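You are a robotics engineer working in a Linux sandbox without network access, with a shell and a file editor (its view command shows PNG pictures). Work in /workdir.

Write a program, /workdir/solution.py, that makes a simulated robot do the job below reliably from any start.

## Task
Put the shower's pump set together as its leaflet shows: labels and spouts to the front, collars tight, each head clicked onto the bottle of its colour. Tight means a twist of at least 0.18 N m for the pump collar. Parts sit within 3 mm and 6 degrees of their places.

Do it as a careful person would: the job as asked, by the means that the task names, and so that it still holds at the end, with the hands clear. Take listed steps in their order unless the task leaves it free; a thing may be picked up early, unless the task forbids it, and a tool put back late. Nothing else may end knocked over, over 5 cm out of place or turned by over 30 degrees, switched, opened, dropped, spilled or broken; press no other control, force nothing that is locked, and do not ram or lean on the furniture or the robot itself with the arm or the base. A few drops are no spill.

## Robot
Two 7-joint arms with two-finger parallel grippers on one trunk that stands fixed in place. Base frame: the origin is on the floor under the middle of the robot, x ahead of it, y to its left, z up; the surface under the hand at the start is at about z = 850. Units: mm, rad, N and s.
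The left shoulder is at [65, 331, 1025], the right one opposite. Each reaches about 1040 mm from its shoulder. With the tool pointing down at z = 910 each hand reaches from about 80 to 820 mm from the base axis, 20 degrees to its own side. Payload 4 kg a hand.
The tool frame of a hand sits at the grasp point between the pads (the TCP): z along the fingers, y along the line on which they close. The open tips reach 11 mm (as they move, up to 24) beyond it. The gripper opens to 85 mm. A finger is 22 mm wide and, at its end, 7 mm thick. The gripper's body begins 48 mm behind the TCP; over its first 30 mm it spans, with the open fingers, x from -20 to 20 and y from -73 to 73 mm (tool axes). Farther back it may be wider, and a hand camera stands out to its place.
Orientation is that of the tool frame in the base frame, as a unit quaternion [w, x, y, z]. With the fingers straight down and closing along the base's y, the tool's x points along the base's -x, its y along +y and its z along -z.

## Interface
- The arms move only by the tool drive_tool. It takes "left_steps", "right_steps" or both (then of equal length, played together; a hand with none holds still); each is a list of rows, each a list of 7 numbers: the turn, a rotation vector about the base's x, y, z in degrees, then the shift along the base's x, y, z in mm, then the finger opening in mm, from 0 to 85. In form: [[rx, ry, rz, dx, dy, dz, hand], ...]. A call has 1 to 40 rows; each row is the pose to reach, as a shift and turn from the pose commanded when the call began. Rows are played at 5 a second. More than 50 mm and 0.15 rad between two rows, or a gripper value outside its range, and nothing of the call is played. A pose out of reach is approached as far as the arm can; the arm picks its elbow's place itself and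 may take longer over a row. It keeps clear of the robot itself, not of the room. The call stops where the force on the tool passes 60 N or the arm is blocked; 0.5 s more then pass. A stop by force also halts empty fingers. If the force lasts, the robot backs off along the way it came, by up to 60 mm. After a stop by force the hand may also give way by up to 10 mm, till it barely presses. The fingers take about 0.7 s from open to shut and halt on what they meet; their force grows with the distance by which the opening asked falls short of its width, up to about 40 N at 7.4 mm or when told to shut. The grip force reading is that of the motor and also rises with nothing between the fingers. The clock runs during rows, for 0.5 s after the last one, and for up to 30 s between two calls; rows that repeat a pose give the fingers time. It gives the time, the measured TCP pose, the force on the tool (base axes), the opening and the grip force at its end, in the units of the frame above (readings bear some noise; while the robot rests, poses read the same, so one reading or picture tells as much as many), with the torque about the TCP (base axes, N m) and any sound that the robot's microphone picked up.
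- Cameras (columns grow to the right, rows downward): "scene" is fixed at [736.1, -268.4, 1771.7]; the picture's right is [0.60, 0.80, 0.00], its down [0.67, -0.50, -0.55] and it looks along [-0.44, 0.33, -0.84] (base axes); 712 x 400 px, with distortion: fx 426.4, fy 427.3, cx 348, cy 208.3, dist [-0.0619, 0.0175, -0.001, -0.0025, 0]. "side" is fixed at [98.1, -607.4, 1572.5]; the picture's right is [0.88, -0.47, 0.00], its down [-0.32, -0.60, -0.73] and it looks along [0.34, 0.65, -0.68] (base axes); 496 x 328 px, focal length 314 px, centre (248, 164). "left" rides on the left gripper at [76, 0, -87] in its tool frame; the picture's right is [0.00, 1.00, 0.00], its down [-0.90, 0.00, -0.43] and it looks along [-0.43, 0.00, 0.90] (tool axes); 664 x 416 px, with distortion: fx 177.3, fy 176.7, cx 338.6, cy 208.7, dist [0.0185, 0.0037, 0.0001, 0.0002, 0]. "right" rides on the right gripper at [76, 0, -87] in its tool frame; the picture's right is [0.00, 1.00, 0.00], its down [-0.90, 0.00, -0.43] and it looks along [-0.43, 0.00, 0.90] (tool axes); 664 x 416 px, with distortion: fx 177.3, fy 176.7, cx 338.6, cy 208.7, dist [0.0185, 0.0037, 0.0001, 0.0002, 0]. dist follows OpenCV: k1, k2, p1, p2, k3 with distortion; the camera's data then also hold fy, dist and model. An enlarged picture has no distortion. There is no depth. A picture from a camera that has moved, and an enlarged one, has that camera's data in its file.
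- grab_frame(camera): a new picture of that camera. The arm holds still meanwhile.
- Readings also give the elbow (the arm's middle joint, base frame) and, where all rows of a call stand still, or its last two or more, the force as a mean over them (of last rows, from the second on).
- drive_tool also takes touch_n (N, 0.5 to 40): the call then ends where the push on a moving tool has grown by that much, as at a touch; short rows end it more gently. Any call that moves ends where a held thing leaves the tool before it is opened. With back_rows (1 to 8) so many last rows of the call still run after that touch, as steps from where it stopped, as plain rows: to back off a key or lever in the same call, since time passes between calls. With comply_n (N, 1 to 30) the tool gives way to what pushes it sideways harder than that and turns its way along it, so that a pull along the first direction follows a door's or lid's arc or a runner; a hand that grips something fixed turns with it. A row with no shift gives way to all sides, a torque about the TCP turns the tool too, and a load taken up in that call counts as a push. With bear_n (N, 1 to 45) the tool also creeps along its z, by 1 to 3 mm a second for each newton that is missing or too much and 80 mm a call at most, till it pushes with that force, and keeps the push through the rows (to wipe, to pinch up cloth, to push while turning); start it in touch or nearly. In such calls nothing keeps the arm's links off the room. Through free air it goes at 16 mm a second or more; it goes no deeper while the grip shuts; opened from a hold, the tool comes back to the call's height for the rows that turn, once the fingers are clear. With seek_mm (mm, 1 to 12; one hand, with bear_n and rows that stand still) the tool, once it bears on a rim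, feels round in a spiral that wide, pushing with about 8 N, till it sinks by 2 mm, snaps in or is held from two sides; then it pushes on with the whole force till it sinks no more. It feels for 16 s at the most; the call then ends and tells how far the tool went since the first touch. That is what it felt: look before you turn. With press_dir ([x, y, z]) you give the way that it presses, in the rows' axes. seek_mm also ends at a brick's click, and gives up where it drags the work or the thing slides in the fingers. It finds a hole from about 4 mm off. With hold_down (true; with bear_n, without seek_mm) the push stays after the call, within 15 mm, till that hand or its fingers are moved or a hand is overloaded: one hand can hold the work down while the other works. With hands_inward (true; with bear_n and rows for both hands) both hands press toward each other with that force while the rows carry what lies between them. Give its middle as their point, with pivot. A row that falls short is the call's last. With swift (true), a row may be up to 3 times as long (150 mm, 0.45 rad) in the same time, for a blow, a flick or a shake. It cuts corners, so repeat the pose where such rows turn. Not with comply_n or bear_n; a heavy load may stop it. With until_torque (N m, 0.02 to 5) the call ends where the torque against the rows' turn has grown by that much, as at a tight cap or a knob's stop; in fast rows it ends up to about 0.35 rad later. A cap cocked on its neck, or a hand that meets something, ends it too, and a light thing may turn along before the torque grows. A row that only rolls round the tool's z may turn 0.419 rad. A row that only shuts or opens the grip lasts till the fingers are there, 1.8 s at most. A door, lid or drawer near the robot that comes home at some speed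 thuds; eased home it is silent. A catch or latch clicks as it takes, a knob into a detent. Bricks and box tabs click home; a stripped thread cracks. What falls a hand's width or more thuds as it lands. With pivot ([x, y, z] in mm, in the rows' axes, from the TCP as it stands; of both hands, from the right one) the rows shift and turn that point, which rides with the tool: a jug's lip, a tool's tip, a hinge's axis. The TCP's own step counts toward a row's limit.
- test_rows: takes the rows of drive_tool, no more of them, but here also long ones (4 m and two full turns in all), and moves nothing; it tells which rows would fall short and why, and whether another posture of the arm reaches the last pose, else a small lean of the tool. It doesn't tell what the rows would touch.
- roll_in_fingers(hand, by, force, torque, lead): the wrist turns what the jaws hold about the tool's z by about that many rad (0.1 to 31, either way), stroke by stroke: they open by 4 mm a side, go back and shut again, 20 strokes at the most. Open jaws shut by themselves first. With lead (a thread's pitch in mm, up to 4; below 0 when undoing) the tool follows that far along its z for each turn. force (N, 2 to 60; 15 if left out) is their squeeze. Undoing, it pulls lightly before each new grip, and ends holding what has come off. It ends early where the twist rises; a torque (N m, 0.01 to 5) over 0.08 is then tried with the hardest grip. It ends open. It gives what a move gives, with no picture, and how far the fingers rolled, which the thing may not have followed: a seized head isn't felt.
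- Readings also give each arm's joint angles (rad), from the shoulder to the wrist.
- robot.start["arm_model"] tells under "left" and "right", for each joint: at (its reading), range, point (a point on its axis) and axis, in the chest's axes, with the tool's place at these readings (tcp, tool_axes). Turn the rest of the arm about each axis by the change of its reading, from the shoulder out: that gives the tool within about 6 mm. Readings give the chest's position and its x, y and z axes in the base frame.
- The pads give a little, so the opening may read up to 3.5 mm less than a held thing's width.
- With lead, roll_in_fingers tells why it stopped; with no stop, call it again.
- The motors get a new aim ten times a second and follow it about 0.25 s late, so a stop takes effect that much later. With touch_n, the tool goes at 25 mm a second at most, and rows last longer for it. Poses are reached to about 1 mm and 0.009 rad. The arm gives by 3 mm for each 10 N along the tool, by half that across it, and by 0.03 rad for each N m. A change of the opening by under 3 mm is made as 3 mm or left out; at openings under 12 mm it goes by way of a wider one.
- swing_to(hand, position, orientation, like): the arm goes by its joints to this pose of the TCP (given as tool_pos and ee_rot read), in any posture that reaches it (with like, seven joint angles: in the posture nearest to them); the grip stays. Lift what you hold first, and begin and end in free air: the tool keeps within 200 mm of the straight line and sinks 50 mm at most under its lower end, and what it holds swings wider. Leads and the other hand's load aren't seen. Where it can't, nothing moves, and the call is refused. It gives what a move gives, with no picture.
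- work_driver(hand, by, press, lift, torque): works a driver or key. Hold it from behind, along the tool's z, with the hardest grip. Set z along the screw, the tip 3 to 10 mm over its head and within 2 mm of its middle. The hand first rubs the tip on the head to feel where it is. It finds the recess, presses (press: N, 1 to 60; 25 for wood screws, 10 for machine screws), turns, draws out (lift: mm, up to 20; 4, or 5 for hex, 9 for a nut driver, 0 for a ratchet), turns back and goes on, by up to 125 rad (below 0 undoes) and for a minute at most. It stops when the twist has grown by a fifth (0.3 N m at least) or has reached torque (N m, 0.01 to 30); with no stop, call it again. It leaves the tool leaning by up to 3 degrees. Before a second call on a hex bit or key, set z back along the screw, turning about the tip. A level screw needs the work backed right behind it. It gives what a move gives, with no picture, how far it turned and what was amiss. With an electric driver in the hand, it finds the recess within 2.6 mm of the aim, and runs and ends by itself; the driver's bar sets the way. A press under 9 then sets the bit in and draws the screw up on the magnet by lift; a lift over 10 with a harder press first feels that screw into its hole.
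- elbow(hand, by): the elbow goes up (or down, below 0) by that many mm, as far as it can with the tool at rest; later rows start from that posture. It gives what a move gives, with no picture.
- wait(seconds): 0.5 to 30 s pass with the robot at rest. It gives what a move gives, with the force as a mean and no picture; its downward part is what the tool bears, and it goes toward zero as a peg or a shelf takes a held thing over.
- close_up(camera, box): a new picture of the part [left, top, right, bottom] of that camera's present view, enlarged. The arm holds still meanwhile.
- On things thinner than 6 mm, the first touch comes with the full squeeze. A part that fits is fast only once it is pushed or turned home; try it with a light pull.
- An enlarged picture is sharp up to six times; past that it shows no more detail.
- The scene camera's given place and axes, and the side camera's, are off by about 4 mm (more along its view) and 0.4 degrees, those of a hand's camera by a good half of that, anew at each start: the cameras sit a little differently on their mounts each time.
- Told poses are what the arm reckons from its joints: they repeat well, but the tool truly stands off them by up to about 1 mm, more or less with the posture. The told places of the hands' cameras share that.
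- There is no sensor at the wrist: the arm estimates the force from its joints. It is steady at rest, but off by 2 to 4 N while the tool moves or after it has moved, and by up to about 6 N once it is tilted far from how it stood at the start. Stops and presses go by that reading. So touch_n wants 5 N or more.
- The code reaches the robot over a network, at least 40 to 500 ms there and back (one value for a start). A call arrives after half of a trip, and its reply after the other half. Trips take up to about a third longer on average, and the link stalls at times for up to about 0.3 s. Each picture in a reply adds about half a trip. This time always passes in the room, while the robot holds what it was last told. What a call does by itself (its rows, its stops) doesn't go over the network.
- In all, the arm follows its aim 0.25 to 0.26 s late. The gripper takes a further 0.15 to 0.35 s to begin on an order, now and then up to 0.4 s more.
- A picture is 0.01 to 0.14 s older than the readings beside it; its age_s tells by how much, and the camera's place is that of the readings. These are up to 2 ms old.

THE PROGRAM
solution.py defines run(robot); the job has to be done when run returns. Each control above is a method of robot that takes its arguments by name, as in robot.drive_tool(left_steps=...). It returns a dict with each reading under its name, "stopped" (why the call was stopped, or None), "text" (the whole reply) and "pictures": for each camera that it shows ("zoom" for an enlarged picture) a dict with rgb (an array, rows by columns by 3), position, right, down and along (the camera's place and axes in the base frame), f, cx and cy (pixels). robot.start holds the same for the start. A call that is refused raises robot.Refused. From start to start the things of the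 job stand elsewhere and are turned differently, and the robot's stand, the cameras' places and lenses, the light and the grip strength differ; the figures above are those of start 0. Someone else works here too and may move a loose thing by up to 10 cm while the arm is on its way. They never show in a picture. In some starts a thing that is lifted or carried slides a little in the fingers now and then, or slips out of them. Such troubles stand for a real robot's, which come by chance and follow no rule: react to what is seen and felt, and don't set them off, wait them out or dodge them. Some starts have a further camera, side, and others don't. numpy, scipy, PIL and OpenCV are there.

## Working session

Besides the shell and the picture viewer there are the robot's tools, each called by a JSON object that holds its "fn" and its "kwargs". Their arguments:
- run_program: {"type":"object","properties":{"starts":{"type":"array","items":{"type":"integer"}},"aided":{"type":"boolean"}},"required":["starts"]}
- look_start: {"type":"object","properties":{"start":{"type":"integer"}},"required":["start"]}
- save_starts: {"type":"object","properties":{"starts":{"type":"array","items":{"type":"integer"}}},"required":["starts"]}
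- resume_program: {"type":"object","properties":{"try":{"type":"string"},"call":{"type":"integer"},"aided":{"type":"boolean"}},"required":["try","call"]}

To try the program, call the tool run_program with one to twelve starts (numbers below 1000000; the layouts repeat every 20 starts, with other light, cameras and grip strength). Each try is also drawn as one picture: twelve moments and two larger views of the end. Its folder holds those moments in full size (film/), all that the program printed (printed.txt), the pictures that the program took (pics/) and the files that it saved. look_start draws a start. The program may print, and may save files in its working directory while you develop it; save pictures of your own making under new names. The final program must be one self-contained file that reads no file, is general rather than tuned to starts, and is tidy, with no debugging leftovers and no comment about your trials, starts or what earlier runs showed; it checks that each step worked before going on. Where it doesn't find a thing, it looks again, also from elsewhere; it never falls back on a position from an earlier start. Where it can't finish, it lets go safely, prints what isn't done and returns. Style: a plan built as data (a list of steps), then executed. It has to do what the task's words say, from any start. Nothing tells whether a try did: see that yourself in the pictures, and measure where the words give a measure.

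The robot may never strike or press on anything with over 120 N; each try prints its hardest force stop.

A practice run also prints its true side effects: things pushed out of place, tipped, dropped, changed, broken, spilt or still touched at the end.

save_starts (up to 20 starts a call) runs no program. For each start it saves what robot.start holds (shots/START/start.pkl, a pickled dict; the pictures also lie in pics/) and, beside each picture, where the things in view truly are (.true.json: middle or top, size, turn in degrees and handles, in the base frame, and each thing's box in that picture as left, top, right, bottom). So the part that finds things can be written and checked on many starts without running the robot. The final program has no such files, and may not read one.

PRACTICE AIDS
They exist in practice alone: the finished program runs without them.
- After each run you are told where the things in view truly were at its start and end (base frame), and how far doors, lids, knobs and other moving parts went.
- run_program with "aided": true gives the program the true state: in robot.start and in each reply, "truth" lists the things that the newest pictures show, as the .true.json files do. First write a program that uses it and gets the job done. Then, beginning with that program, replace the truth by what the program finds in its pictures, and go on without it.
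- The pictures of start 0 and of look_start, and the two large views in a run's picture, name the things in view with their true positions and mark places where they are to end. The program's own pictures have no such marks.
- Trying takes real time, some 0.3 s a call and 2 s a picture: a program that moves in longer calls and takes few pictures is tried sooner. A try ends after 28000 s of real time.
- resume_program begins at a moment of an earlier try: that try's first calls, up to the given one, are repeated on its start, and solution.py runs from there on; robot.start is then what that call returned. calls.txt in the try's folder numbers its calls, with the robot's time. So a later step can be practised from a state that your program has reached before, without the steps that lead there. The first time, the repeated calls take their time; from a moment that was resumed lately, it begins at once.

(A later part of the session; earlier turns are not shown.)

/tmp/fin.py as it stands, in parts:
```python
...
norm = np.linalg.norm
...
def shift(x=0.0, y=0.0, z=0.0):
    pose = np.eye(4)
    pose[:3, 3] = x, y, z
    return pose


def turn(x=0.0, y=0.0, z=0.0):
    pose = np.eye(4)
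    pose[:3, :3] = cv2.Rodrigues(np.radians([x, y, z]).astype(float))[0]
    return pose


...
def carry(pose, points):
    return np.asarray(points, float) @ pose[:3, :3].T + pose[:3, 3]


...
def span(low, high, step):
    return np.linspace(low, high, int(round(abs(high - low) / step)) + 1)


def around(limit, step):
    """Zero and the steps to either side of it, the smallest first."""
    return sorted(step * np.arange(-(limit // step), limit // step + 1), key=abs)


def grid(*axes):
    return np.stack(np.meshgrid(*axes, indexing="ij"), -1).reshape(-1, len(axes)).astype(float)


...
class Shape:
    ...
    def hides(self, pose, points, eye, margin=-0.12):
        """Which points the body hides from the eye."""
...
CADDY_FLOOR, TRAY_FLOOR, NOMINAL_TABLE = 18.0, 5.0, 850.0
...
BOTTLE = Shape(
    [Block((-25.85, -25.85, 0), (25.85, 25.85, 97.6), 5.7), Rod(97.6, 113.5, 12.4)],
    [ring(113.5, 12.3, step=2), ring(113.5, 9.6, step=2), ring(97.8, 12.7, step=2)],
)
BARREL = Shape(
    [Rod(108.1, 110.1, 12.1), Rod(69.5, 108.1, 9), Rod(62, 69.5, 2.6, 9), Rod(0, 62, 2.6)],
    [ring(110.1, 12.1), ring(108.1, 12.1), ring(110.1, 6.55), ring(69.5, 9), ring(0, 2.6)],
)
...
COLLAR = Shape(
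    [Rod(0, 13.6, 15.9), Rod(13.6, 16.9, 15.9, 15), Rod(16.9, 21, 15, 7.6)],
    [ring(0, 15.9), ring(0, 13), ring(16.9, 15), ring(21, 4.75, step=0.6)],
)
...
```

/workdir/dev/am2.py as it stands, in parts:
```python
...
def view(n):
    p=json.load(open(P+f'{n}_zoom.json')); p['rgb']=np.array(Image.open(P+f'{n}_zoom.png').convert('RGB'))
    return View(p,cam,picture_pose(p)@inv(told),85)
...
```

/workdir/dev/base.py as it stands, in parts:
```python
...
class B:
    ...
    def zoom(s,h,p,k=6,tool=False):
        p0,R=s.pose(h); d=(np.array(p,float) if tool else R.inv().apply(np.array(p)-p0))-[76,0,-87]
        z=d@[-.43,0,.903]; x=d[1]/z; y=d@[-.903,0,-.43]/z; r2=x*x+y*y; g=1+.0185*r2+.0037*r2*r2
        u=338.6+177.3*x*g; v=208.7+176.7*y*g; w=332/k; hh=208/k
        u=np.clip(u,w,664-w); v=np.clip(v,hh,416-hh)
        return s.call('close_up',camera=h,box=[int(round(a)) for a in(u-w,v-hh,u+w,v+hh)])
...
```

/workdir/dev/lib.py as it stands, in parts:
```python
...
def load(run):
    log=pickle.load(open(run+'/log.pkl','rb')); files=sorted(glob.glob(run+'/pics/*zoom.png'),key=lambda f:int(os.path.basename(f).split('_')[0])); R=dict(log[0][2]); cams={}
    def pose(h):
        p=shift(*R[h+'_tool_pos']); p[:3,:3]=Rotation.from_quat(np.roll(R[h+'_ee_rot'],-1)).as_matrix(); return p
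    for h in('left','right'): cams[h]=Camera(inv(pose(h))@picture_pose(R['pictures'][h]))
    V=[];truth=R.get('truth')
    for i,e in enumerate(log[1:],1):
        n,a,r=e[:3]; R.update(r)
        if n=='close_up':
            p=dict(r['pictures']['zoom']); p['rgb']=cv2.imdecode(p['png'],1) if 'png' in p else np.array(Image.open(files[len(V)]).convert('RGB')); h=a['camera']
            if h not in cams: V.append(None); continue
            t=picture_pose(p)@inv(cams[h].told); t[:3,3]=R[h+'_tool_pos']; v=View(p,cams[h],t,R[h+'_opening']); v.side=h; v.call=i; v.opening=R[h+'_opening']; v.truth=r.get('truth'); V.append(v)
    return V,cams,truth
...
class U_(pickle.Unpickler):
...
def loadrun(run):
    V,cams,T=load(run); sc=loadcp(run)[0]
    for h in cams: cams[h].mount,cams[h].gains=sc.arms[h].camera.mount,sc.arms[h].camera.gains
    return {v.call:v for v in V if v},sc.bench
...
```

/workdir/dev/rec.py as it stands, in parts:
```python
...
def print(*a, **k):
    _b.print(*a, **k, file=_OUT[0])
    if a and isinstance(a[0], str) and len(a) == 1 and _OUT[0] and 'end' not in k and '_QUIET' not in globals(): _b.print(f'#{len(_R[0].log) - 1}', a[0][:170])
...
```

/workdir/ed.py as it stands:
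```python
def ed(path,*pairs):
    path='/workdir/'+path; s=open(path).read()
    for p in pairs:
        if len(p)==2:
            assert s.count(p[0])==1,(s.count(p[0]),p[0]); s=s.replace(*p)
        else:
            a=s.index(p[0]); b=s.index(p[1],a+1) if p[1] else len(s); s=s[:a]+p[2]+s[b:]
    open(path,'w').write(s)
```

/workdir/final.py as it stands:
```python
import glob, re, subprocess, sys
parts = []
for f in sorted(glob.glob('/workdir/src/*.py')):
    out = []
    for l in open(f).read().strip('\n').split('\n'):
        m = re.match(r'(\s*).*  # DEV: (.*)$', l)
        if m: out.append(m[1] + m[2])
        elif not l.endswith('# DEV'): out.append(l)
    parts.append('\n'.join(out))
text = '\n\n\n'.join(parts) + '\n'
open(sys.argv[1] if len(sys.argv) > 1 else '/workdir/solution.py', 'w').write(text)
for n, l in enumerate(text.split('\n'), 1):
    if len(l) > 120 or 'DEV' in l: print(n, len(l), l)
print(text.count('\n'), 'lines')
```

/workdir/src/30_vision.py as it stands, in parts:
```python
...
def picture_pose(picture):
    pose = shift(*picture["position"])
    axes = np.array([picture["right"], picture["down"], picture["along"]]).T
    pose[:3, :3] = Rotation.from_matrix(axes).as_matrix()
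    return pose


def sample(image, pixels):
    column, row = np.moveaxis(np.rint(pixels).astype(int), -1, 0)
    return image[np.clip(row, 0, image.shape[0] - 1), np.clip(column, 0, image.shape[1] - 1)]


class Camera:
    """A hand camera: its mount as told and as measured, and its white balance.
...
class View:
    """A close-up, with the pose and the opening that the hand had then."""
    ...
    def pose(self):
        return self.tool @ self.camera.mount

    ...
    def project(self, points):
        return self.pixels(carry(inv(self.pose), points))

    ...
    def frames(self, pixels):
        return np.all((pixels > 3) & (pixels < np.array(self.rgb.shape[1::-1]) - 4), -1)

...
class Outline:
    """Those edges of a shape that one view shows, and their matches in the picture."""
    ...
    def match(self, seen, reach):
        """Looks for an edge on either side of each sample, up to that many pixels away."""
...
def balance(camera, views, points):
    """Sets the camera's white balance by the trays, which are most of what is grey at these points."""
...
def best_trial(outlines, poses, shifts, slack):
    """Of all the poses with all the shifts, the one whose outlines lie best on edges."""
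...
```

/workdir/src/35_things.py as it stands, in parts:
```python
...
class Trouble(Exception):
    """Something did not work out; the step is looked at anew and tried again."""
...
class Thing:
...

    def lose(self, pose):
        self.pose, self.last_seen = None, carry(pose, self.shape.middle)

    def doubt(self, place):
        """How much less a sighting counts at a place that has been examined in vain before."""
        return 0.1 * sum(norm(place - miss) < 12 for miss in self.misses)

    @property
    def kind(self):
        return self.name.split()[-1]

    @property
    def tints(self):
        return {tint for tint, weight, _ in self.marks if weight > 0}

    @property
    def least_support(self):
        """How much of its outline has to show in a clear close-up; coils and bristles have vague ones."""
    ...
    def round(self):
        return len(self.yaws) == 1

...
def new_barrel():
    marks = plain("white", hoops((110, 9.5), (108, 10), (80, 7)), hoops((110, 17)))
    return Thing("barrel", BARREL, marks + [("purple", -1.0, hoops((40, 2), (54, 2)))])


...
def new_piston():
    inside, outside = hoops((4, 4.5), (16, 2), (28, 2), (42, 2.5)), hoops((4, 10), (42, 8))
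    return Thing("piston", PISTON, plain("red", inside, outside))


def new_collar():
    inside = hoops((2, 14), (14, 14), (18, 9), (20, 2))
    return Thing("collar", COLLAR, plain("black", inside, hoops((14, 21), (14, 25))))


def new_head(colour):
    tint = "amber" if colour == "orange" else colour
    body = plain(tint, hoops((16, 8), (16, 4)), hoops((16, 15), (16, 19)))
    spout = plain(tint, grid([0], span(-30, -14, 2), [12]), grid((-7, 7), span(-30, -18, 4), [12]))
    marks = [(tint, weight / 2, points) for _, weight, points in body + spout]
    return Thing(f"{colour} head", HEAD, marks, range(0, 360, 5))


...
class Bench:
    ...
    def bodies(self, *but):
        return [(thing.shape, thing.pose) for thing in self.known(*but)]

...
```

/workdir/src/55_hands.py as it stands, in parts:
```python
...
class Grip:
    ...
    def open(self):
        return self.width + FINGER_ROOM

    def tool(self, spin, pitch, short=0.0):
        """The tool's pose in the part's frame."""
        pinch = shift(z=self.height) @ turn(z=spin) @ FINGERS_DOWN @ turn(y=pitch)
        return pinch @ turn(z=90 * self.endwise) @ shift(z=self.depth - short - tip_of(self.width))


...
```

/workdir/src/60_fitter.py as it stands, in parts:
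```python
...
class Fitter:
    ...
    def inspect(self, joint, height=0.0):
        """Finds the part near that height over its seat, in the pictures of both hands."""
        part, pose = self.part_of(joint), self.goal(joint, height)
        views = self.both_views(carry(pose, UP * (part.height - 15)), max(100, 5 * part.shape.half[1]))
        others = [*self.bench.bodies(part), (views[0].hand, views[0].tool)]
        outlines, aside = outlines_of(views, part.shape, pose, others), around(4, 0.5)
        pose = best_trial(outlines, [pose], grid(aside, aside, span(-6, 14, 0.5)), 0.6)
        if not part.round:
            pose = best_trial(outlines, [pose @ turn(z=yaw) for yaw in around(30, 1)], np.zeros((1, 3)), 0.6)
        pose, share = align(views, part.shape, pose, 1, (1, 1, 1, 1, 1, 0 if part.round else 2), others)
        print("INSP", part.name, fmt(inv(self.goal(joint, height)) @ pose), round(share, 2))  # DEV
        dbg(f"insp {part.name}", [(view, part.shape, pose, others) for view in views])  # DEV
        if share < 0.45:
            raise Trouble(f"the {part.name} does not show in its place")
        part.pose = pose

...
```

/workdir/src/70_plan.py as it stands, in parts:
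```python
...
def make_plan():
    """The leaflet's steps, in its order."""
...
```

View /workdir/v/a.png

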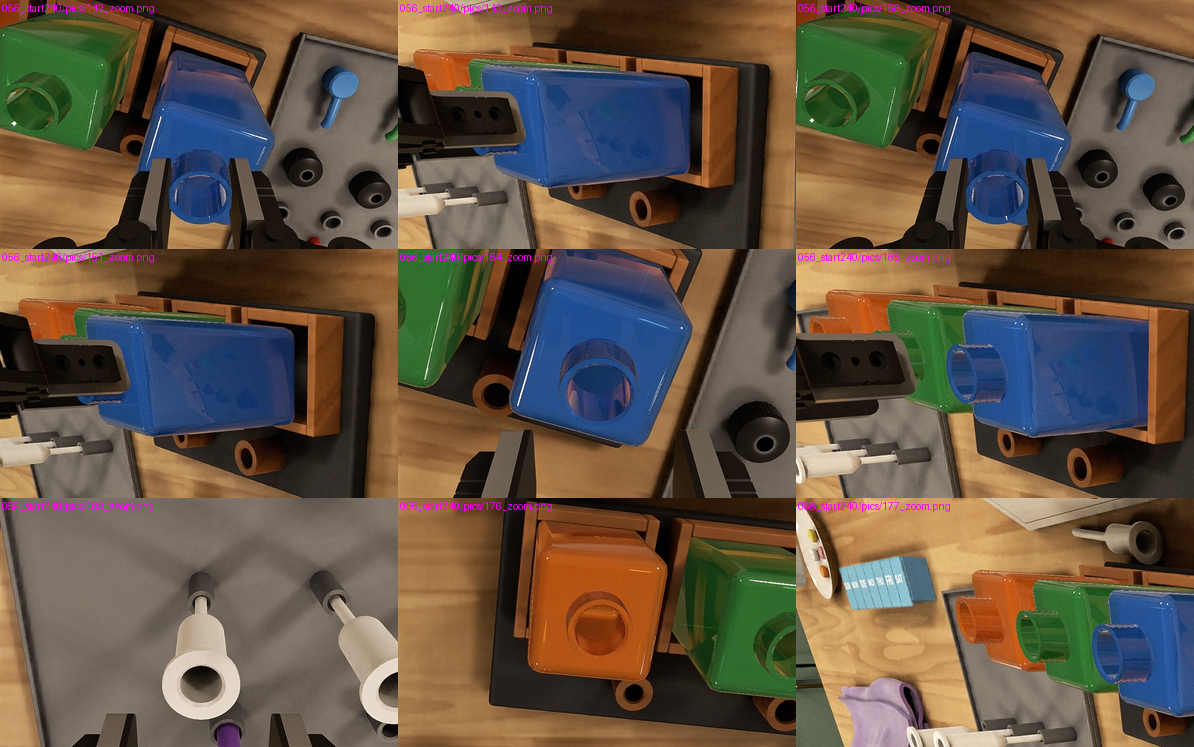

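```bash
cd /workdir && cat dev/m2.py; sed -n 40,80p dev/lib.py | cut -c1-260; for d in runs/0[3-5]*; do [ -f $d/log.pkl ] && echo -n "$(basename $d):$(grep -c ^INSP $d/out.txt) "; done; echo; grep -n "def tint" -B22 -A22 src/30_vision.py; grep -n "def coverage" -A16 src/30_vision.py; grep -n "def hides" -A14 src/10_geometry.py
```

```text
# replays those inspections in which the hands had swapped roles (ALL=1: every one, as if swapped)
from lib import *
import re,copy,lib
_p=print
def pr(*a):
    if a[0] in('INSP','MATCH'): _p('   NEW',*a[1:])
    if a[0] in('turned','MEAS') and os.getenv('MEAS'): _p('   ',*a)
lib.checkpoint=lib.dbg=lib.dbg2=lambda *a,**k:None; lib.print=pr
for run in sorted(sum((glob.glob(f'/workdir/runs/{a}*') for a in sys.argv[1:]),[])):
    ev=[];n=0
    for l in open(run+'/out.txt'):
        m=re.match(r'   # (\d+) \w+ (\w)',l)
        if m: n,h=int(m[1]),m[2]
        elif l.startswith('MEAS'): me,mh=n,h
        elif l.startswith('INSP') and (h!=mh or os.getenv('ALL')): ev.append((me,n,l.strip(),step))
        elif l.startswith('STEP'): step=l.split()[1]
    if os.getenv('MEAS'): ev=[(int(k),0,0,0) for k in os.getenv('MEAS').split(',')]
    if not ev: continue
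    log=pickle.load(open(run+'/log.pkl','rb')); V={v.call:v for v in load(run)[0]}
    def setup(f,n):
        R={}
        for e in log[:n+1]: R.update(e[2])
        for h,a in f.scout.arms.items(): a.readings=R; a.aim=a.pose
        def look(a,p,w):
            v=copy.copy([V[k] for k in (n-1,n) if V[k].side==a.side][0]); v.camera=a.camera; return v
        Arm.look=look
    for me,n,l,step in ev:
        try:
            f,j=U_(open(f'{run}/me{me:04d}.pkl','rb')).load(); setup(f,me); f.measure(j)
            if not n: continue
            if os.getenv('ALL'): f.watcher=None
            f.part_of(j).pose=f.goal(j); setup(f,n); _p(run[-11:],n,l[5:]); f.inspect(j,j.rest if step=='insert' else 0)
        except Trouble as t: _p('TROUBLE',t)
                if not ol.count: continue
                ol.match(inv(v.pose)@T,reaches[min(it,len(reaches)-1)])
                f=lambda s,T:np.sum((v.project(s.contour(T,v.eye)[0][ok])-ol.matches)*ol.normals,1)[ol.matched]
                r=f(sh,T); R.append(r); J.append(np.array([(f(s,T)-r)/1e-4 for s in sens]+[(f(sh,nudged(T,np.eye(6)[k]*1e-4))-r)/1e-4 for k in range(6) if pose_spread[k]]).T)
            if not R: continue
            r=np.concatenate(R);J=np.vstack(J); w=1/(1+(r/(2 if it<2 else 1))**2)**2; A=J.T@(J*w[:,None]); b=J.T@(w*r); n=len(d); K=A[:n,n:]@inv(A[n:,n:]+1e-3*np.eye(len(A)-n))
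            H+=A[:n,:n]-K@A[n:,:n]; g+=b[:n]-K@b[n:]; allr.append(r)
        d=d-np.linalg.solve(H,g)
    return d,np.median(abs(np.concatenate(allr))),obs
def loadcal(run):
    V,cams,T=load(run); c,things,table=pickle.load(open(run+'/state.pkl','rb'))
    for h in cams: cams[h].mount,cams[h].gains=c[h]
    return V,things,T
def toolat(run,call,h):
    R={}
    for e in pickle.load(open(run+'/log.pkl','rb'))[:call+1]: R.update(e[2])
    p=shift(*R[h+'_tool_pos']); p[:3,:3]=Rotation.from_quat(np.roll(R[h+'_ee_rot'],-1)).as_matrix(); return p,R[h+'_opening']
def dots(v,P,col=(0,255,255)):
    im=v.rgb.copy(); uv=v.project(P)
    for p in uv[v.frames(uv)]: im[int(round(p[1])),int(round(p[0]))]=col
    return Image.fromarray(im)
def plane(v,T,u,w,ur,wr,k=4,g=10,o=(0,0,0)):
    """rectify plane spanned by local axes u (right), w (up) of pose T"""
    a,b=np.meshgrid(np.arange(*ur,1/k),np.arange(wr[1],wr[0],-1/k)); P=carry(T,a[...,None]*np.array(u)+b[...,None]*np.array(w)+o)
    im=cv2.remap(v.rgb,np.float32(v.project(P)),None,cv2.INTER_CUBIC); im=np.uint8(255*(im/255)**.6); ov=im.copy()
    for x in range(int(np.ceil(ur[0]/g))*g,int(ur[1]),g): X=int((x-ur[0])*k); cv2.line(ov,(X,0),(X,9999),(0,255,255)); cv2.putText(im,str(x),(X-8,10),0,.35,(0,0,255))
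    for z in range(int(np.ceil(wr[0]/g))*g,int(wr[1]),g): Y=int((wr[1]-z)*k); cv2.line(ov,(0,Y),(9999,Y),(0,255,255)); cv2.putText(im,str(z),(0,Y+3),0,.35,(0,0,255))
    return Image.fromarray(cv2.addWeighted(im,.75,ov,.25,0))
def facing(v,T):
    d=carry(inv(T),v.eye); return unit(np.array([-d[1],d[0],0]))
class U_(pickle.Unpickler):
    def persistent_load(s,k): return {} if k in('robot','readings') else globals()[k]
def loadcp(run,n=None):
    fs=sorted(glob.glob(run+'/cp*.pkl')); f=fs[0] if n is None else [x for x in fs if int(x[-8:-4])<=n][-1]
    return U_(open(f,'rb')).load()
def loadrun(run):
    V,cams,T=load(run); sc=loadcp(run)[0]
    for h in cams: cams[h].mount,cams[h].gains=sc.arms[h].camera.mount,sc.arms[h].camera.gains
    return {v.call:v for v in V if v},sc.bench
def fmt(p): return f"{p[:3,3]} lean {turn_vector(turn_onto(UP,p[:3,2]))[:2]} yaw {heading(p[:,0]):.1f}"
030_start1:2 031_start1:17 032_start1:5 036_start48:3 037_start59:3 048_start235:3 048_start302:3 048_start304:3 048_start307:3 048_start309:3 048_start311:3 048_start313:3 048_start318:3 049_start235:6 049_start302:7 049_start304:5 049_start307:4 049_start309:4 049_start311:6 049_start313:5 049_start318:4 050_start307:0 051_start304:9 051_start307:8 051_start313:7 051_start318:10 051_start321:8 051_start325:8 051_start330:7 051_start336:8 052_start336:0 053_start336:0 054_start336:0 055_start336:0 
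72-    def scale(self, point):
73-        """Pixels per mm at the point."""
74-        return self.focus / np.maximum(carry(inv(self.pose), point)[..., 2], 1.0)
75-
76-    def frames(self, pixels):
77-        return np.all((pixels > 3) & (pixels < np.array(self.rgb.shape[1::-1]) - 4), -1)
78-
79-    def silhouette(self, shape, pose):
80-        mask = np.zeros(self.rgb.shape[:2], np.uint8)
81-        seen = inv(self.pose) @ pose
82-        for corners in shape.corners:
83-            points = carry(seen, corners)
84-            if points[:, 2].min() > 5:
85-                cv2.fillConvexPoly(mask, cv2.convexHull(np.int32(8 * self.pixels(points))), 1, shift=3)
86-        return mask
87-
88-    def beyond(self, x, z):
89-        """For each pixel, whether it shows something farther ahead than a line across the base frame."""
90-        across, down, along = np.array([self.eye[2] - z, 0, x - self.eye[0]]) @ self.pose[:3, :3]
91-        rows, columns = np.indices(self.rgb.shape[:2])
92-        return (columns - self.centre[0]) * across + (rows - self.centre[1]) * down + self.focus * along > 0
93-
94:    def tint(self, name):
95-        """For each pixel, how much it looks like that colour, or like coiled wire."""
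96-        colours = cv2.GaussianBlur(self.rgb * self.camera.gains, (0, 0), 0.6)
97-        if name == "wire":
98-            grey = np.log(colours.mean(2) + 40)
99-            ridges = cv2.morphologyEx(grey, cv2.MORPH_TOPHAT, cv2.getStructuringElement(cv2.MORPH_ELLIPSE, (5, 5)))
100-            return np.clip(4 * cv2.GaussianBlur(np.clip((ridges - 0.05) / 0.06, 0, 1), (0, 0), 2.0), 0, 1)
101-        hsv = cv2.cvtColor(colours / 255, cv2.COLOR_RGB2HSV)
102-        hsv[..., 0] = (hsv[..., 0] + 40) % 360 - 40
103-        low, high = np.array(TINTS[name], float).T
104-        return cv2.inRange(hsv, low, high) / np.float32(255)
105-
106-    @functools.lru_cache(maxsize=6)
107-    def slopes(self):
108-        image = cv2.GaussianBlur(np.sqrt(self.rgb.astype(np.float32) + 8) * 20, (0, 0), 1.0)
109-        return cv2.Sobel(image, -1, 1, 0) / 8, cv2.Sobel(image, -1, 0, 1) / 8
110-
111-    @functools.lru_cache(maxsize=6)
112-    def edge_gaps(self):
113-        """For each pixel and direction, the distance to the nearest edge that runs that way."""
114-        gx, gy = self.slopes()
115-        xx, yy, xy = (gx * gx).sum(2), (gy * gy).sum(2), (gx * gy).sum(2)
116-        angle, strength = 0.5 * np.arctan2(2 * xy, xx - yy), 50 * np.sqrt(xx + yy)
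--
207-    """The pose shifted and turned in its parent's axes, about a point of its own."""
208-    centre = carry(pose, pivot)
209-    return shift(*(centre + change[:3])) @ turn(*change[3:6]) @ shift(*-centre) @ pose
210-
211-
212-def upended(shape, pose):
213-    return pose @ nudged(np.eye(4), (0, 0, 0, 0, 180, 0), shape.middle)
214-
215-
216-def tumbles(shape, leans):
217-    """Poses of a round shape with its middle at the origin, leaning by these angles in all directions."""
218-    for lean in leans:
219-        for yaw in np.linspace(0, 360, 1 + int(17 * np.sin(np.radians(lean))), endpoint=False):
220-            yield turn(z=yaw) @ turn(y=lean) @ shift(*-shape.middle)
221-
222-
223-def support(outlines, pose, slack=0.4, fewest=12):
224-    """The share of the outlines that lies on edges of the pictures."""
225-    hits = sum(outline.agreement(pose, np.zeros((1, 3)), slack)[0] for outline in outlines if outline.count)
226-    return hits / max(fewest, sum(outline.votes.clip(0).sum() for outline in outlines))
227-
228-
229:def tint_peaks(views, marks, rests, low, high, step, count, tints=None):
230-    """The poses over a rectangle at which the marks fall best on their tints in all views.
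231-
232-    A mark is a tint, a weight and points; a rest is a pose over the base frame's origin.
233-    """
234-    pad = int(max(norm(points, axis=1).max() for _, _, points in marks) / step) + 2
235-    columns, rows = (int((b - a) / step) + 1 for a, b in zip(low, high))
236-    cells = grid(np.arange(-pad, columns + pad), np.arange(-pad, rows + pad), [0]) * step + (*low, 0)
237-    tints = tints or {tint: [view.tint(tint) for view in views] for tint, _, _ in marks}
238-
239-    @functools.lru_cache(maxsize=None)
240-    def layer(tint, height):
241-        total, seen = 0.0, 0.3
242-        for view, mask in zip(views, tints[tint]):
243-            pixels = view.project(cells + UP * height)
244-            shown = view.frames(pixels)
245-            total, seen = total + shown * sample(mask, pixels), seen + shown
246-        return np.float32(total / seen).reshape(columns + 2 * pad, rows + 2 * pad)
247-
248-    scores = np.zeros((len(rests), columns, rows), np.float32)
249-    for score, rest in zip(scores, rests):
250-        for tint, weight, points in marks:
251-            for i, j, k in np.rint(carry(rest, points) / step).astype(int) + (pad, pad, 0):
261:def coverage(views, evidence, shape, pose):
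262-    """The evidence within a shape's silhouettes, and their area, both as solid angles."""
263-    sums = np.array([0.0, 1e-9])
264-    for view, weights in zip(views, evidence):
265-        mask = view.silhouette(shape, pose)
266-        if area := cv2.countNonZero(mask) / view.focus**2:
267-            sums += cv2.mean(weights, mask)[0] * area, area
268-    return sums
269-
270-
271-def fill_silhouettes(views, evidence, shape, pose):
272-    """Shifts and turns a shape until its silhouettes take in the most evidence."""
273-
274-    def lack(change):
275-        return -coverage(views, evidence, shape, nudged(pose, change, shape.middle))[0]
276-
277-    change, steps = np.zeros(6), np.repeat([max(5, shape.reach / 4), 15], 3)
231:    def hides(self, pose, points, eye, margin=-0.12):
232-        """Which points the body hides from the eye."""
233-        rays = unit(eye - points)
234-        to_middle = carry(pose, self.middle) - points
235-        nearest = np.sum(to_middle * rays, 1)
236-        tested = (norm(to_middle - rays * nearest[:, None], axis=1) < self.reach + 1) & (nearest > -self.reach)
237-        steps = np.arange(0, 2 * self.reach, min(2.5, max(1.0, self.reach / 30)))
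238-        along = np.maximum(nearest[tested] - self.reach, 0.6)[:, None] + steps
239-        along = np.minimum(along, norm(eye - points[tested], axis=1)[:, None] - 25)
240-        marched = points[tested, None] + rays[tested, None] * along[..., None]
241-        tested[tested] = (self.gap(pose, marched, 3.0) < margin).any(1)
242-        return tested
243-
244-    def contour(self, pose, eye):
245-        """Points and tangents of all edges as seen from the eye, and which of them exist."""
```

```bash
cd /workdir && grep -n roll runs/056_start249/calls.txt | head -20; grep -n roll runs/056_start241/calls.txt | head
```

```text
368:368 760.5 s roll_in_fingers
369:369 786.4 s roll_in_fingers
370:370 818.2 s roll_in_fingers
371:371 832.5 s roll_in_fingers
378:378 852.6 s roll_in_fingers
409:409 971.8 s roll_in_fingers
410:410 994.9 s roll_in_fingers
411:411 1008.0 s roll_in_fingers
441:441 1123.9 s roll_in_fingers
442:442 1146.9 s roll_in_fingers
443:443 1159.6 s roll_in_fingers
352:352 662.8 s roll_in_fingers
353:353 687.7 s roll_in_fingers
354:354 700.5 s roll_in_fingers
387:387 818.6 s roll_in_fingers
388:388 846.9 s roll_in_fingers
389:389 865.4 s roll_in_fingers
390:390 878.5 s roll_in_fingers
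419:419 988.4 s roll_in_fingers
420:420 1011.0 s roll_in_fingers
421:421 1023.7 s roll_in_fingers
```

```bash
cd /workdir && grep -n "^TINTS" -A18 src/30_vision.py; cat > e1.py <<'EOF'
from ed import ed
ed('src/35_things.py',
('''    @property
    def kind(self):
''','''    def tinted_share(self, view, pose, others):
        """How many of its marks that the view should show have their tint there."""
        hits = []
        for tint, weight, points in self.marks:
            points = carry(pose, points)
            shown = view.frames(view.project(points)) & (weight > 0)
            for shape, place in others:
                shown[shown] = ~shape.hides(place, points[shown], view.eye)
            hits.extend(sample(view.tint(tint), view.project(points[shown])) if shown.any() else ())
        return np.sum(hits) / max(len(hits), 4)

    @property
    def kind(self):
'''))
EOF
python e1.py; cat > dev/t1.py <<'EOF'
# tint shares at the inspections of dev runs (and of the same seat in the stage before)
from lib import *
import re,lib
for run in sorted(sum((glob.glob(f'/workdir/runs/{a}*') for a in sys.argv[1:]),[])):
    if not os.path.exists(run+'/log.pkl') or not glob.glob(run+'/cp*.pkl'): continue
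    ev=[];n=0
    for l in open(run+'/out.txt'):
        m=re.match(r'   # (\d+) ',l)
        if m: n=int(m[1])
        elif l.startswith('INSP'): ev.append((n,re.match(r'INSP ([a-z ]+) \[',l)[1],float(l.split()[-1])))
    if not ev: continue
    try: V,_=loadrun(run)
    except Exception as e: print(run,e); continue
    cps=sorted(glob.glob(run+'/cp*.pkl')); out={}
    for n,name,share in ev:
        later=[f for f in cps if int(f[-8:-4])>=n]
        if not later or int(later[0][-8:-4])>n+1 or n-1 not in V: continue
        sc,fit,plan=U_(open(later[0],'rb')).load(); B=sc.bench; own,watch=V[n-1],V[n]
        P=[p for p in fit.seated if p.name==name and p.pose is not None]
        if not P: continue
        part=min(P,key=lambda p:norm((p.middle-own.tool[:3,3])[:2]))
        others=[*B.bodies(part),(own.hand,own.tool)]
        s=[part.tinted_share(v,part.pose,others) for v in (own,watch)]
        out.setdefault(part.kind,[]).append(f'{s[0]:.2f}/{s[1]:.2f}')
        if part.kind=='bottle':
            b=new_barrel(); s=[b.tinted_share(v,part.pose@shift(z=6),[*B.bodies(),(own.hand,own.tool)]) for v in (own,watch)]
            out.setdefault('NO barrel',[]).append(f'{s[0]:.2f}/{s[1]:.2f}')
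    print(run[-12:],*[f"{k}: {' '.join(v)} |" for k,v in out.items()],flush=True)
EOF
cd dev; (timeout 500 python t1.py 051 > /tmp/a.txt 2>&1 &); timeout 500 python t1.py 030 031 032 049; sleep 10; cat /tmp/a.txt
```

```text
9:TINTS = {
10-    "orange": ((12, 36), (0.68, 1), (0.42, 9)),
11-    "amber": ((22, 48), (0.57, 1), (0.56, 9)),
12-    "shaded amber": ((18, 45), (0.72, 1), (0.25, 9)),
13-    "green": ((85, 160), (0.28, 1), (0.12, 9)),
14-    "blue": ((195, 245), (0.38, 1), (0.15, 9)),
15-    "yellow": ((35, 60), (0.68, 1), (0.2, 9)),
16-    "red": ((-20, 14), (0.48, 1), (0.15, 9)),
17-    "purple": ((255, 310), (0.35, 1), (0.1, 9)),
18-    "white": ((-40, 320), (0, 0.22), (0.56, 9)),
19-    "paper": ((-40, 320), (0, 0.3), (0.3, 9)),
20-    "grey": ((-40, 320), (0, 0.28), (0.15, 9)),
21-    "black": ((-40, 320), (0, 0.5), (0, 0.29)),
22-}
23-
24-
25-def picture_pose(picture):
26-    pose = shift(*picture["position"])
27-    axes = np.array([picture["right"], picture["down"], picture["along"]]).T
s/030_start1 brush: 0.73/0.88 | funnel: 0.79/0.86 |
s/031_start1 head: 1.00/1.00 1.00/0.97 | brush: 0.77/0.88 | funnel: 0.87/0.86 |
s/032_start1 head: 1.00/1.00 | brush: 0.73/0.90 | funnel: 0.85/0.89 |
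049_start235 bottle: 0.73/0.89 1.00/1.00 0.82/0.71 | NO barrel: 0.00/0.00 0.00/0.00 0.08/0.12 |
049_start302 bottle: 0.82/0.78 0.73/0.67 0.73/0.70 | NO barrel: 0.00/0.00 0.00/0.00 0.00/0.04 |
049_start304 bottle: 0.82/1.00 0.91/0.89 0.91/0.78 | NO barrel: 0.00/0.00 0.08/0.04 0.04/0.00 |
049_start307 bottle: 0.73/0.78 0.90/0.89 1.00/0.88 | NO barrel: 0.00/0.00 0.00/0.04 0.00/0.04 |
049_start309 bottle: 0.82/0.78 0.82/1.00 0.91/0.86 | NO barrel: 0.00/0.00 0.00/0.00 0.00/0.12 |
049_start311 bottle: 0.82/0.70 0.82/0.67 0.73/0.78 | NO barrel: 0.00/0.00 0.04/0.00 0.04/0.38 |
049_start313 bottle: 0.82/1.00 1.00/0.86 1.00/0.86 | NO barrel: 0.00/0.08 0.00/0.08 0.00/0.08 |
049_start318 bottle: 0.82/0.60 1.00/0.90 0.70/0.70 | NO barrel: 0.00/0.00 0.00/0.00 0.00/0.00 |
051_start304 bottle: 0.82/1.00 0.91/0.89 0.91/0.78 | NO barrel: 0.00/0.00 0.08/0.00 0.00/0.12 | barrel: 1.00/1.00 1.00/0.92 1.00/0.96 1.00/1.00 |
051_start307 bottle: 0.82/0.89 1.00/0.89 0.91/0.89 | NO barrel: 0.00/0.21 0.00/0.00 0.00/0.17 | barrel: 1.00/1.00 1.00/1.00 1.00/0.96 |
051_start313 bottle: 0.82/0.78 1.00/0.86 1.00/0.71 | NO barrel: 0.00/0.17 0.00/0.08 0.00/0.08 | barrel: 1.00/1.00 1.00/1.00 1.00/1.00 |
051_start318 bottle: 0.91/0.70 1.00/0.90 0.70/0.80 | NO barrel: 0.00/0.00 0.00/0.00 0.00/0.00 | barrel: 1.00/0.83 1.00/0.83 1.00/0.83 |
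051_start321 bottle: 0.91/0.80 0.82/1.00 0.64/1.00 | NO barrel: 0.00/0.00 0.08/0.00 0.04/0.04 | barrel: 1.00/1.00 1.00/1.00 1.00/1.00 |
051_start325 bottle: 0.91/0.60 0.91/0.70 1.00/0.80 | NO barrel: 0.00/0.00 0.00/0.04 0.00/0.04 | barrel: 1.00/0.92 1.00/1.00 1.00/1.00 |
051_start330 bottle: 1.00/0.90 0.91/0.80 0.73/1.00 | NO barrel: 0.00/0.00 0.04/0.04 0.04/0.00 | barrel: 1.00/1.00 1.00/0.92 1.00/0.96 |
051_start336 bottle: 0.73/0.70 0.91/1.00 0.64/0.70 | NO barrel: 0.00/0.00 0.08/0.00 0.08/0.00 | barrel: 1.00/1.00 1.00/1.00 1.00/1.00 |
```

```bash
cd /workdir/dev && sed -n 25,72p ../src/30_vision.py | grep -nE "class|def |self\.[a-z_, .]+ =" ; cat > t2.py <<'EOF'
from lib import *
T={241:((394,149),(394,-3),-90),242:((287,-1),(432,-48),-18),243:((382,180),(527,134),-18),244:((360,14),(467,-94),-45),245:((498,120),(456,-25),-106),246:((477,-22),(332,-70),-161),247:((313,5),(397,131),56),248:((442,-55),(298,-7),162),249:((342,-72),(374,77),78)}
lev={s.joint.part.split()[-1]:s.joint.level for s in make_plan()}
for st in map(int,sys.argv[1:]):
    o,b,yaw=T[st]; run=f'/workdir/runs/056_start{st}'
    F=sorted(glob.glob(run+'/pics/*zoom.png'),key=lambda f:int(os.path.basename(f).split('_')[0]))
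    calls=[l.split()[-1] for l in open(run+'/calls.txt') if l[0].isdigit()]
    def view(k,cam):
        p=json.load(open(F[k][:-3]+'json')); p['rgb']=np.array(Image.open(F[k]).convert('RGB')); return View(p,cam,picture_pose(p),40)
    cams=[Camera(np.eye(4)),Camera(np.eye(4))]
    for i,c in enumerate(cams): balance(c,[view(2*i,c),view(2*i+1,c)],grid(span(260,500,10),span(-550,550,10),[NOMINAL_TABLE]))
    G=[];k=0
    for i,c in enumerate(calls):
        if c=='close_up':
            if calls[i-1]=='close_up': G[-1].append(k)
            else: G.append([k])
            k+=1
        elif c=='roll_in_fingers' and G[-1]!='R': G.append('R')
    r0=G.index('R'); r1=len(G)-1-G[::-1].index('R')
    def test(tag,g,part,xy,z,bases):
        out=[]
        for k in g:
            eye=json.load(open(F[k][:-3]+'json'))
            best=[]
            for cam in cams:
                v=view(k,cam); pose=shift(*xy,850+z)@turn(z=yaw); oth=lambda d:[(s,shift(*d)@shift(*xy,850+lev[n])@turn(z=yaw)) for s,n in bases]
                if not best:
                    ol=[Outline(v,part.shape,pose,oth((0,0,0)))]; p=best_trial(ol,[pose],grid(around(9,.7),around(9,.7),[0])@v.pose[:3,:3].T,0.6); d=(p-pose)[:3,3]
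                best.append(part.tinted_share(v,p,oth(d)))
            out.append(min(best))
        return f"{tag} "+'/'.join(f'{x:.2f}' for x in out)
    B=[(BOTTLE,'bottle'),(BARREL,'barrel')]; C=B+[(COLLAR,'collar')]
    s=max(i for i in range(r0) if G[i]!='R' and len(G[i])==1)
    res=[test('piston',G[s-1],new_piston(),b,lev['piston'],B),test('collar',G[r0-1],new_collar(),o,lev['collar']+8,B),test('tight',G[r0+1],new_collar(),o,lev['collar'],B),test('NOcollar',G[s-1],new_collar(),b,lev['collar']+8,B)]
    res+=[test('amber',G[r1+k],new_head('orange'),o,lev['head']+1,C) for k in (5,6)]
    print(st,*res,sep=' | ',flush=True)
EOF
(timeout 500 python t2.py 241 242 243 244 245 > /tmp/a.txt 2>&1 &); timeout 500 python t2.py 246 247 248 249; sleep 15; cat /tmp/a.txt
```

```text
1:def picture_pose(picture):
8:def sample(image, pixels):
13:class Camera:
19:    def __init__(self, told):
20:        self.told = self.mount = told
21:        self.gains = np.ones(3, np.float32)
22:        self.skew = np.zeros(3)
25:class View:
28:    def __init__(self, picture, camera, tool, opening):
29:        self.rgb, self.focus = np.asarray(picture["rgb"], np.uint8), float(picture["f"])
30:        self.centre = np.array([picture["cx"], picture["cy"]]) - 0.5
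31:        self.camera, self.tool = camera, tool
32:        self.hand = gripper_shape(round(float(np.clip(opening, 0, 85.5)), 1))
35:    def pose(self):
39:    def eye(self):
42:    def pixels(self, seen):
45:    def project(self, points):
48:    def scale(self, point):
246 | piston 1.00/1.00 | collar 0.43/0.55 | tight 0.45/0.45 | NOcollar 0.00/0.00 | amber 1.00/0.67 | amber 0.91/0.21
247 | piston 1.00/1.00 | collar 0.43/0.48 | tight 0.47/0.48 | NOcollar 0.00/0.02 | amber 0.82/0.94 | amber 1.00/0.97
248 | piston 1.00/1.00 | collar 0.50/0.52 | tight 0.48/0.50 | NOcollar 0.00/0.00 | amber 0.00/0.00 | amber 0.00
249 | piston 0.94/1.00 | collar 0.41/0.45 | tight 0.43/0.36 | NOcollar 0.00/0.00 | amber 1.00/0.76 | amber 1.00/0.64
241 | piston 0.97/1.00 | collar 0.40/0.44 | tight 0.33/0.47 | NOcollar 0.02/0.02 | amber 0.91/1.00 | amber 0.91/1.00
242 | piston 1.00/1.00 | collar 0.48/0.36 | tight 0.45/0.42 | NOcollar 0.02/0.00 | amber 0.73/0.30 | amber 0.88/0.48
243 | piston 1.00/1.00 | collar 0.63/0.55 | tight 0.52/0.53 | NOcollar 0.04/0.00 | amber 1.00/0.91 | amber 0.97/0.88
244 | piston 0.97/1.00 | collar 0.48/0.48 | tight 0.45/0.52 | NOcollar 0.17/0.02 | amber 0.76/0.94 | amber 0.91/0.97
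245 | piston 1.00/1.00 | collar 0.53/0.59 | tight 0.45/0.57 | NOcollar 0.15/0.05 | amber 1.00/1.00 | amber 0.85/0.94
```

```bash
cd /workdir && cat > e1.py <<'EOF'
from ed import ed
ed('src/35_things.py',
('''    def tinted_share(self, view, pose, others):
        """How many of its marks that the view should show have their tint there."""
        hits = []
        for tint, weight, points in self.marks:
''','''    def shows_its_tints(self, views, pose, others):
        """Whether enough of the marks that the views should show have their tint there; black ones often glint."""
        hits = []
        for view, (tint, weight, points) in itertools.product(views, self.marks):
'''),
('''        return np.sum(hits) / max(len(hits), 4)
''','''        print("TINT", round(np.mean(hits or [0]), 2), len(hits))  # DEV
        return sum(hits) > len(hits) * (0.15 if "black" in self.tints else 0.33)
'''))
ed('src/60_fitter.py',
('''        if share < 0.45:
            raise Trouble(f"the {part.name} does not show in its place")''','''        if share < 0.45 or not part.shows_its_tints(views, pose, others):
            raise Trouble(f"the {part.name} does not show in its place")'''),
('''        """Finds the part near that height over its seat, in the pictures of both hands."""''',
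'''        """Finds the part near that height over its seat, by its outline and colour in the pictures of both hands."""'''))
EOF
python e1.py; sed -n '/def shows_its_tints/,/@property/p' src/35_things.py; grep -n "def sample" -A5 src/30_vision.py; cat > dev/t3.py <<'EOF'
from lib import *
import re,lib
lib.dbg=lambda *a:0; L=[]; lib.print=lambda *a:L.append(a)
for run in sys.argv[1:]:
    run='/workdir/runs/'+run.replace('_','_start'); V,_=loadrun(run); n=0; out=[]
    for l in open(run+'/out.txt'):
        m=re.match(r'   # (\d+) ',l)
        if m: n=int(m[1])
        elif l.startswith('INSP') and os.path.exists(f'{run}/cp{n:04d}.pkl'):
            sc,fit,plan=U_(open(f'{run}/cp{n:04d}.pkl','rb')).load(); j=plan[0].joint
            if j not in fit.chosen: continue
            fit.both_views=lambda p,w:(V[n-1],V[n])
            js=[j]+[s.joint for s in plan if s.joint.base is j and s.joint.part=='barrel'][:1]
            for k in js:
                L.clear()
                try: fit.inspect(k); r='ok'
                except Trouble: r='NO'
                out.append(f"{k.part.split()[-1]}{'?'*(k is not j)}:{r}({L[0][-1]},{L[1][1] if len(L)>1 else '-'})")
    print(run[-8:],*out,flush=True)
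EOF
cd dev; (timeout 400 python t3.py 051_304 051_318 049_311 > /tmp/a.txt 2>&1 &); timeout 400 python t3.py 051_307 051_336 031_1; sleep 8; cat /tmp/a.txt
```

```text
    def shows_its_tints(self, views, pose, others):
        """Whether enough of the marks that the views should show have their tint there; black ones often glint."""
        hits = []
        for view, (tint, weight, points) in itertools.product(views, self.marks):
            points = carry(pose, points)
            shown = view.frames(view.project(points)) & (weight > 0)
            for shape, place in others:
                shown[shown] = ~shape.hides(place, points[shown], view.eye)
            hits.extend(sample(view.tint(tint), view.project(points[shown])) if shown.any() else ())
        print("TINT", round(np.mean(hits or [0]), 2), len(hits))  # DEV
        return sum(hits) > len(hits) * (0.15 if "black" in self.tints else 0.33)

    @property
32:def sample(image, pixels):
33-    column, row = np.moveaxis(np.rint(pixels).astype(int), -1, 0)
34-    return image[np.clip(row, 0, image.shape[0] - 1), np.clip(column, 0, image.shape[1] - 1)]
35-
36-
37-class Camera:
start307
start336
1_start1 head:ok(0.91,1.0) funnel:ok(0.94,0.8299999833106995)
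start304 barrel:ok(0.74,0.9800000190734863)
start318
start311
```

```bash
cd /workdir/dev && sed -i 's/j=plan\[0\].joint/j=next((k for k,p in fit.chosen.items() if fit.seated and p is fit.seated[-1]),None)/; s/,{L\[1\]\[1\] if len(L)>1 else .-.})/,{round(float(L[1][1]),2) if len(L)>1 else 0})/' t3.py; (timeout 400 python t3.py 051_304 051_318 051_313 > /tmp/a.txt 2>&1 &); timeout 400 python t3.py 051_307 051_336 051_330 051_321; sleep 8; cat /tmp/a.txt
```

```text
start307 bottle:ok(0.67,0.75) barrel?:NO(0.49,0.0) bottle:ok(0.68,0.95) barrel?:NO(0.57,0.0) bottle:ok(0.65,0.9) barrel?:NO(0.57,0.0) barrel:ok(0.63,1.0) barrel:ok(0.65,1.0) barrel:ok(0.63,0.98)
start336 bottle:ok(0.77,0.76) barrel?:NO(0.55,0.0) bottle:ok(0.86,0.9) barrel?:NO(0.77,0.0) bottle:ok(0.85,0.86) barrel?:NO(0.63,0.04) barrel:ok(0.81,1.0) barrel:ok(0.83,1.0) barrel:ok(0.83,1.0)
start330 bottle:ok(0.84,0.95) barrel?:NO(0.6,0.0) bottle:ok(0.82,0.9) barrel?:NO(0.61,0.02) bottle:ok(0.85,0.85) barrel?:NO(0.62,0.0) barrel:ok(0.8,1.0) barrel:ok(0.81,1.0) barrel:ok(0.83,1.0)
start321 bottle:ok(0.81,0.9) barrel?:NO(0.57,0.0) bottle:ok(0.74,0.9) barrel?:NO(0.51,0.0) bottle:ok(0.8,0.9) barrel?:NO(0.51,0.08) barrel:ok(0.74,1.0) barrel:ok(0.76,1.0) barrel:ok(0.74,1.0)
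start304 bottle:ok(0.75,0.85) barrel?:NO(0.54,0.03) bottle:ok(0.76,0.85) barrel?:NO(0.54,0.08) bottle:ok(0.74,0.8) barrel?:NO(0.62,0.04) barrel:ok(0.79,1.0) barrel:ok(0.76,0.98) barrel:ok(0.74,0.98) barrel:ok(0.72,1.0)
start318 bottle:ok(0.65,0.7) barrel?:NO(0.58,0.0) bottle:ok(0.64,0.91) barrel?:NO(0.5,0.0) bottle:ok(0.62,0.8) barrel?:NO(0.61,0.0) barrel:ok(0.7,1.0) barrel:ok(0.66,1.0) barrel:ok(0.64,1.0)
start313 bottle:ok(0.76,0.9) barrel?:NO(0.55,0.0) bottle:ok(0.81,1.0) barrel?:NO(0.75,0.0) bottle:ok(0.82,0.94) barrel?:NO(0.48,0.0) barrel:ok(0.79,1.0) barrel:ok(0.83,1.0) barrel:ok(0.82,1.0)
```

```bash
cd /workdir && python final.py && python -c "import solution" && grep -nE "DEV|dbg|checkpoint|TINT\"|now\(\)" solution.py; grep -n "print(" solution.py; cp solution.py old/final_057.py
```

```text
2352 lines
222:    def footprint(self, pose):
990:            marks = plain("own", *shape.footprint(rest), 0.4)
1326:            print(f"Could not yet {what}: {trouble}.")
2348:        print(f"{trouble}. Not done: {'; '.join(map(str, plan))}.")
2352:        print(f"{trouble}.")
```

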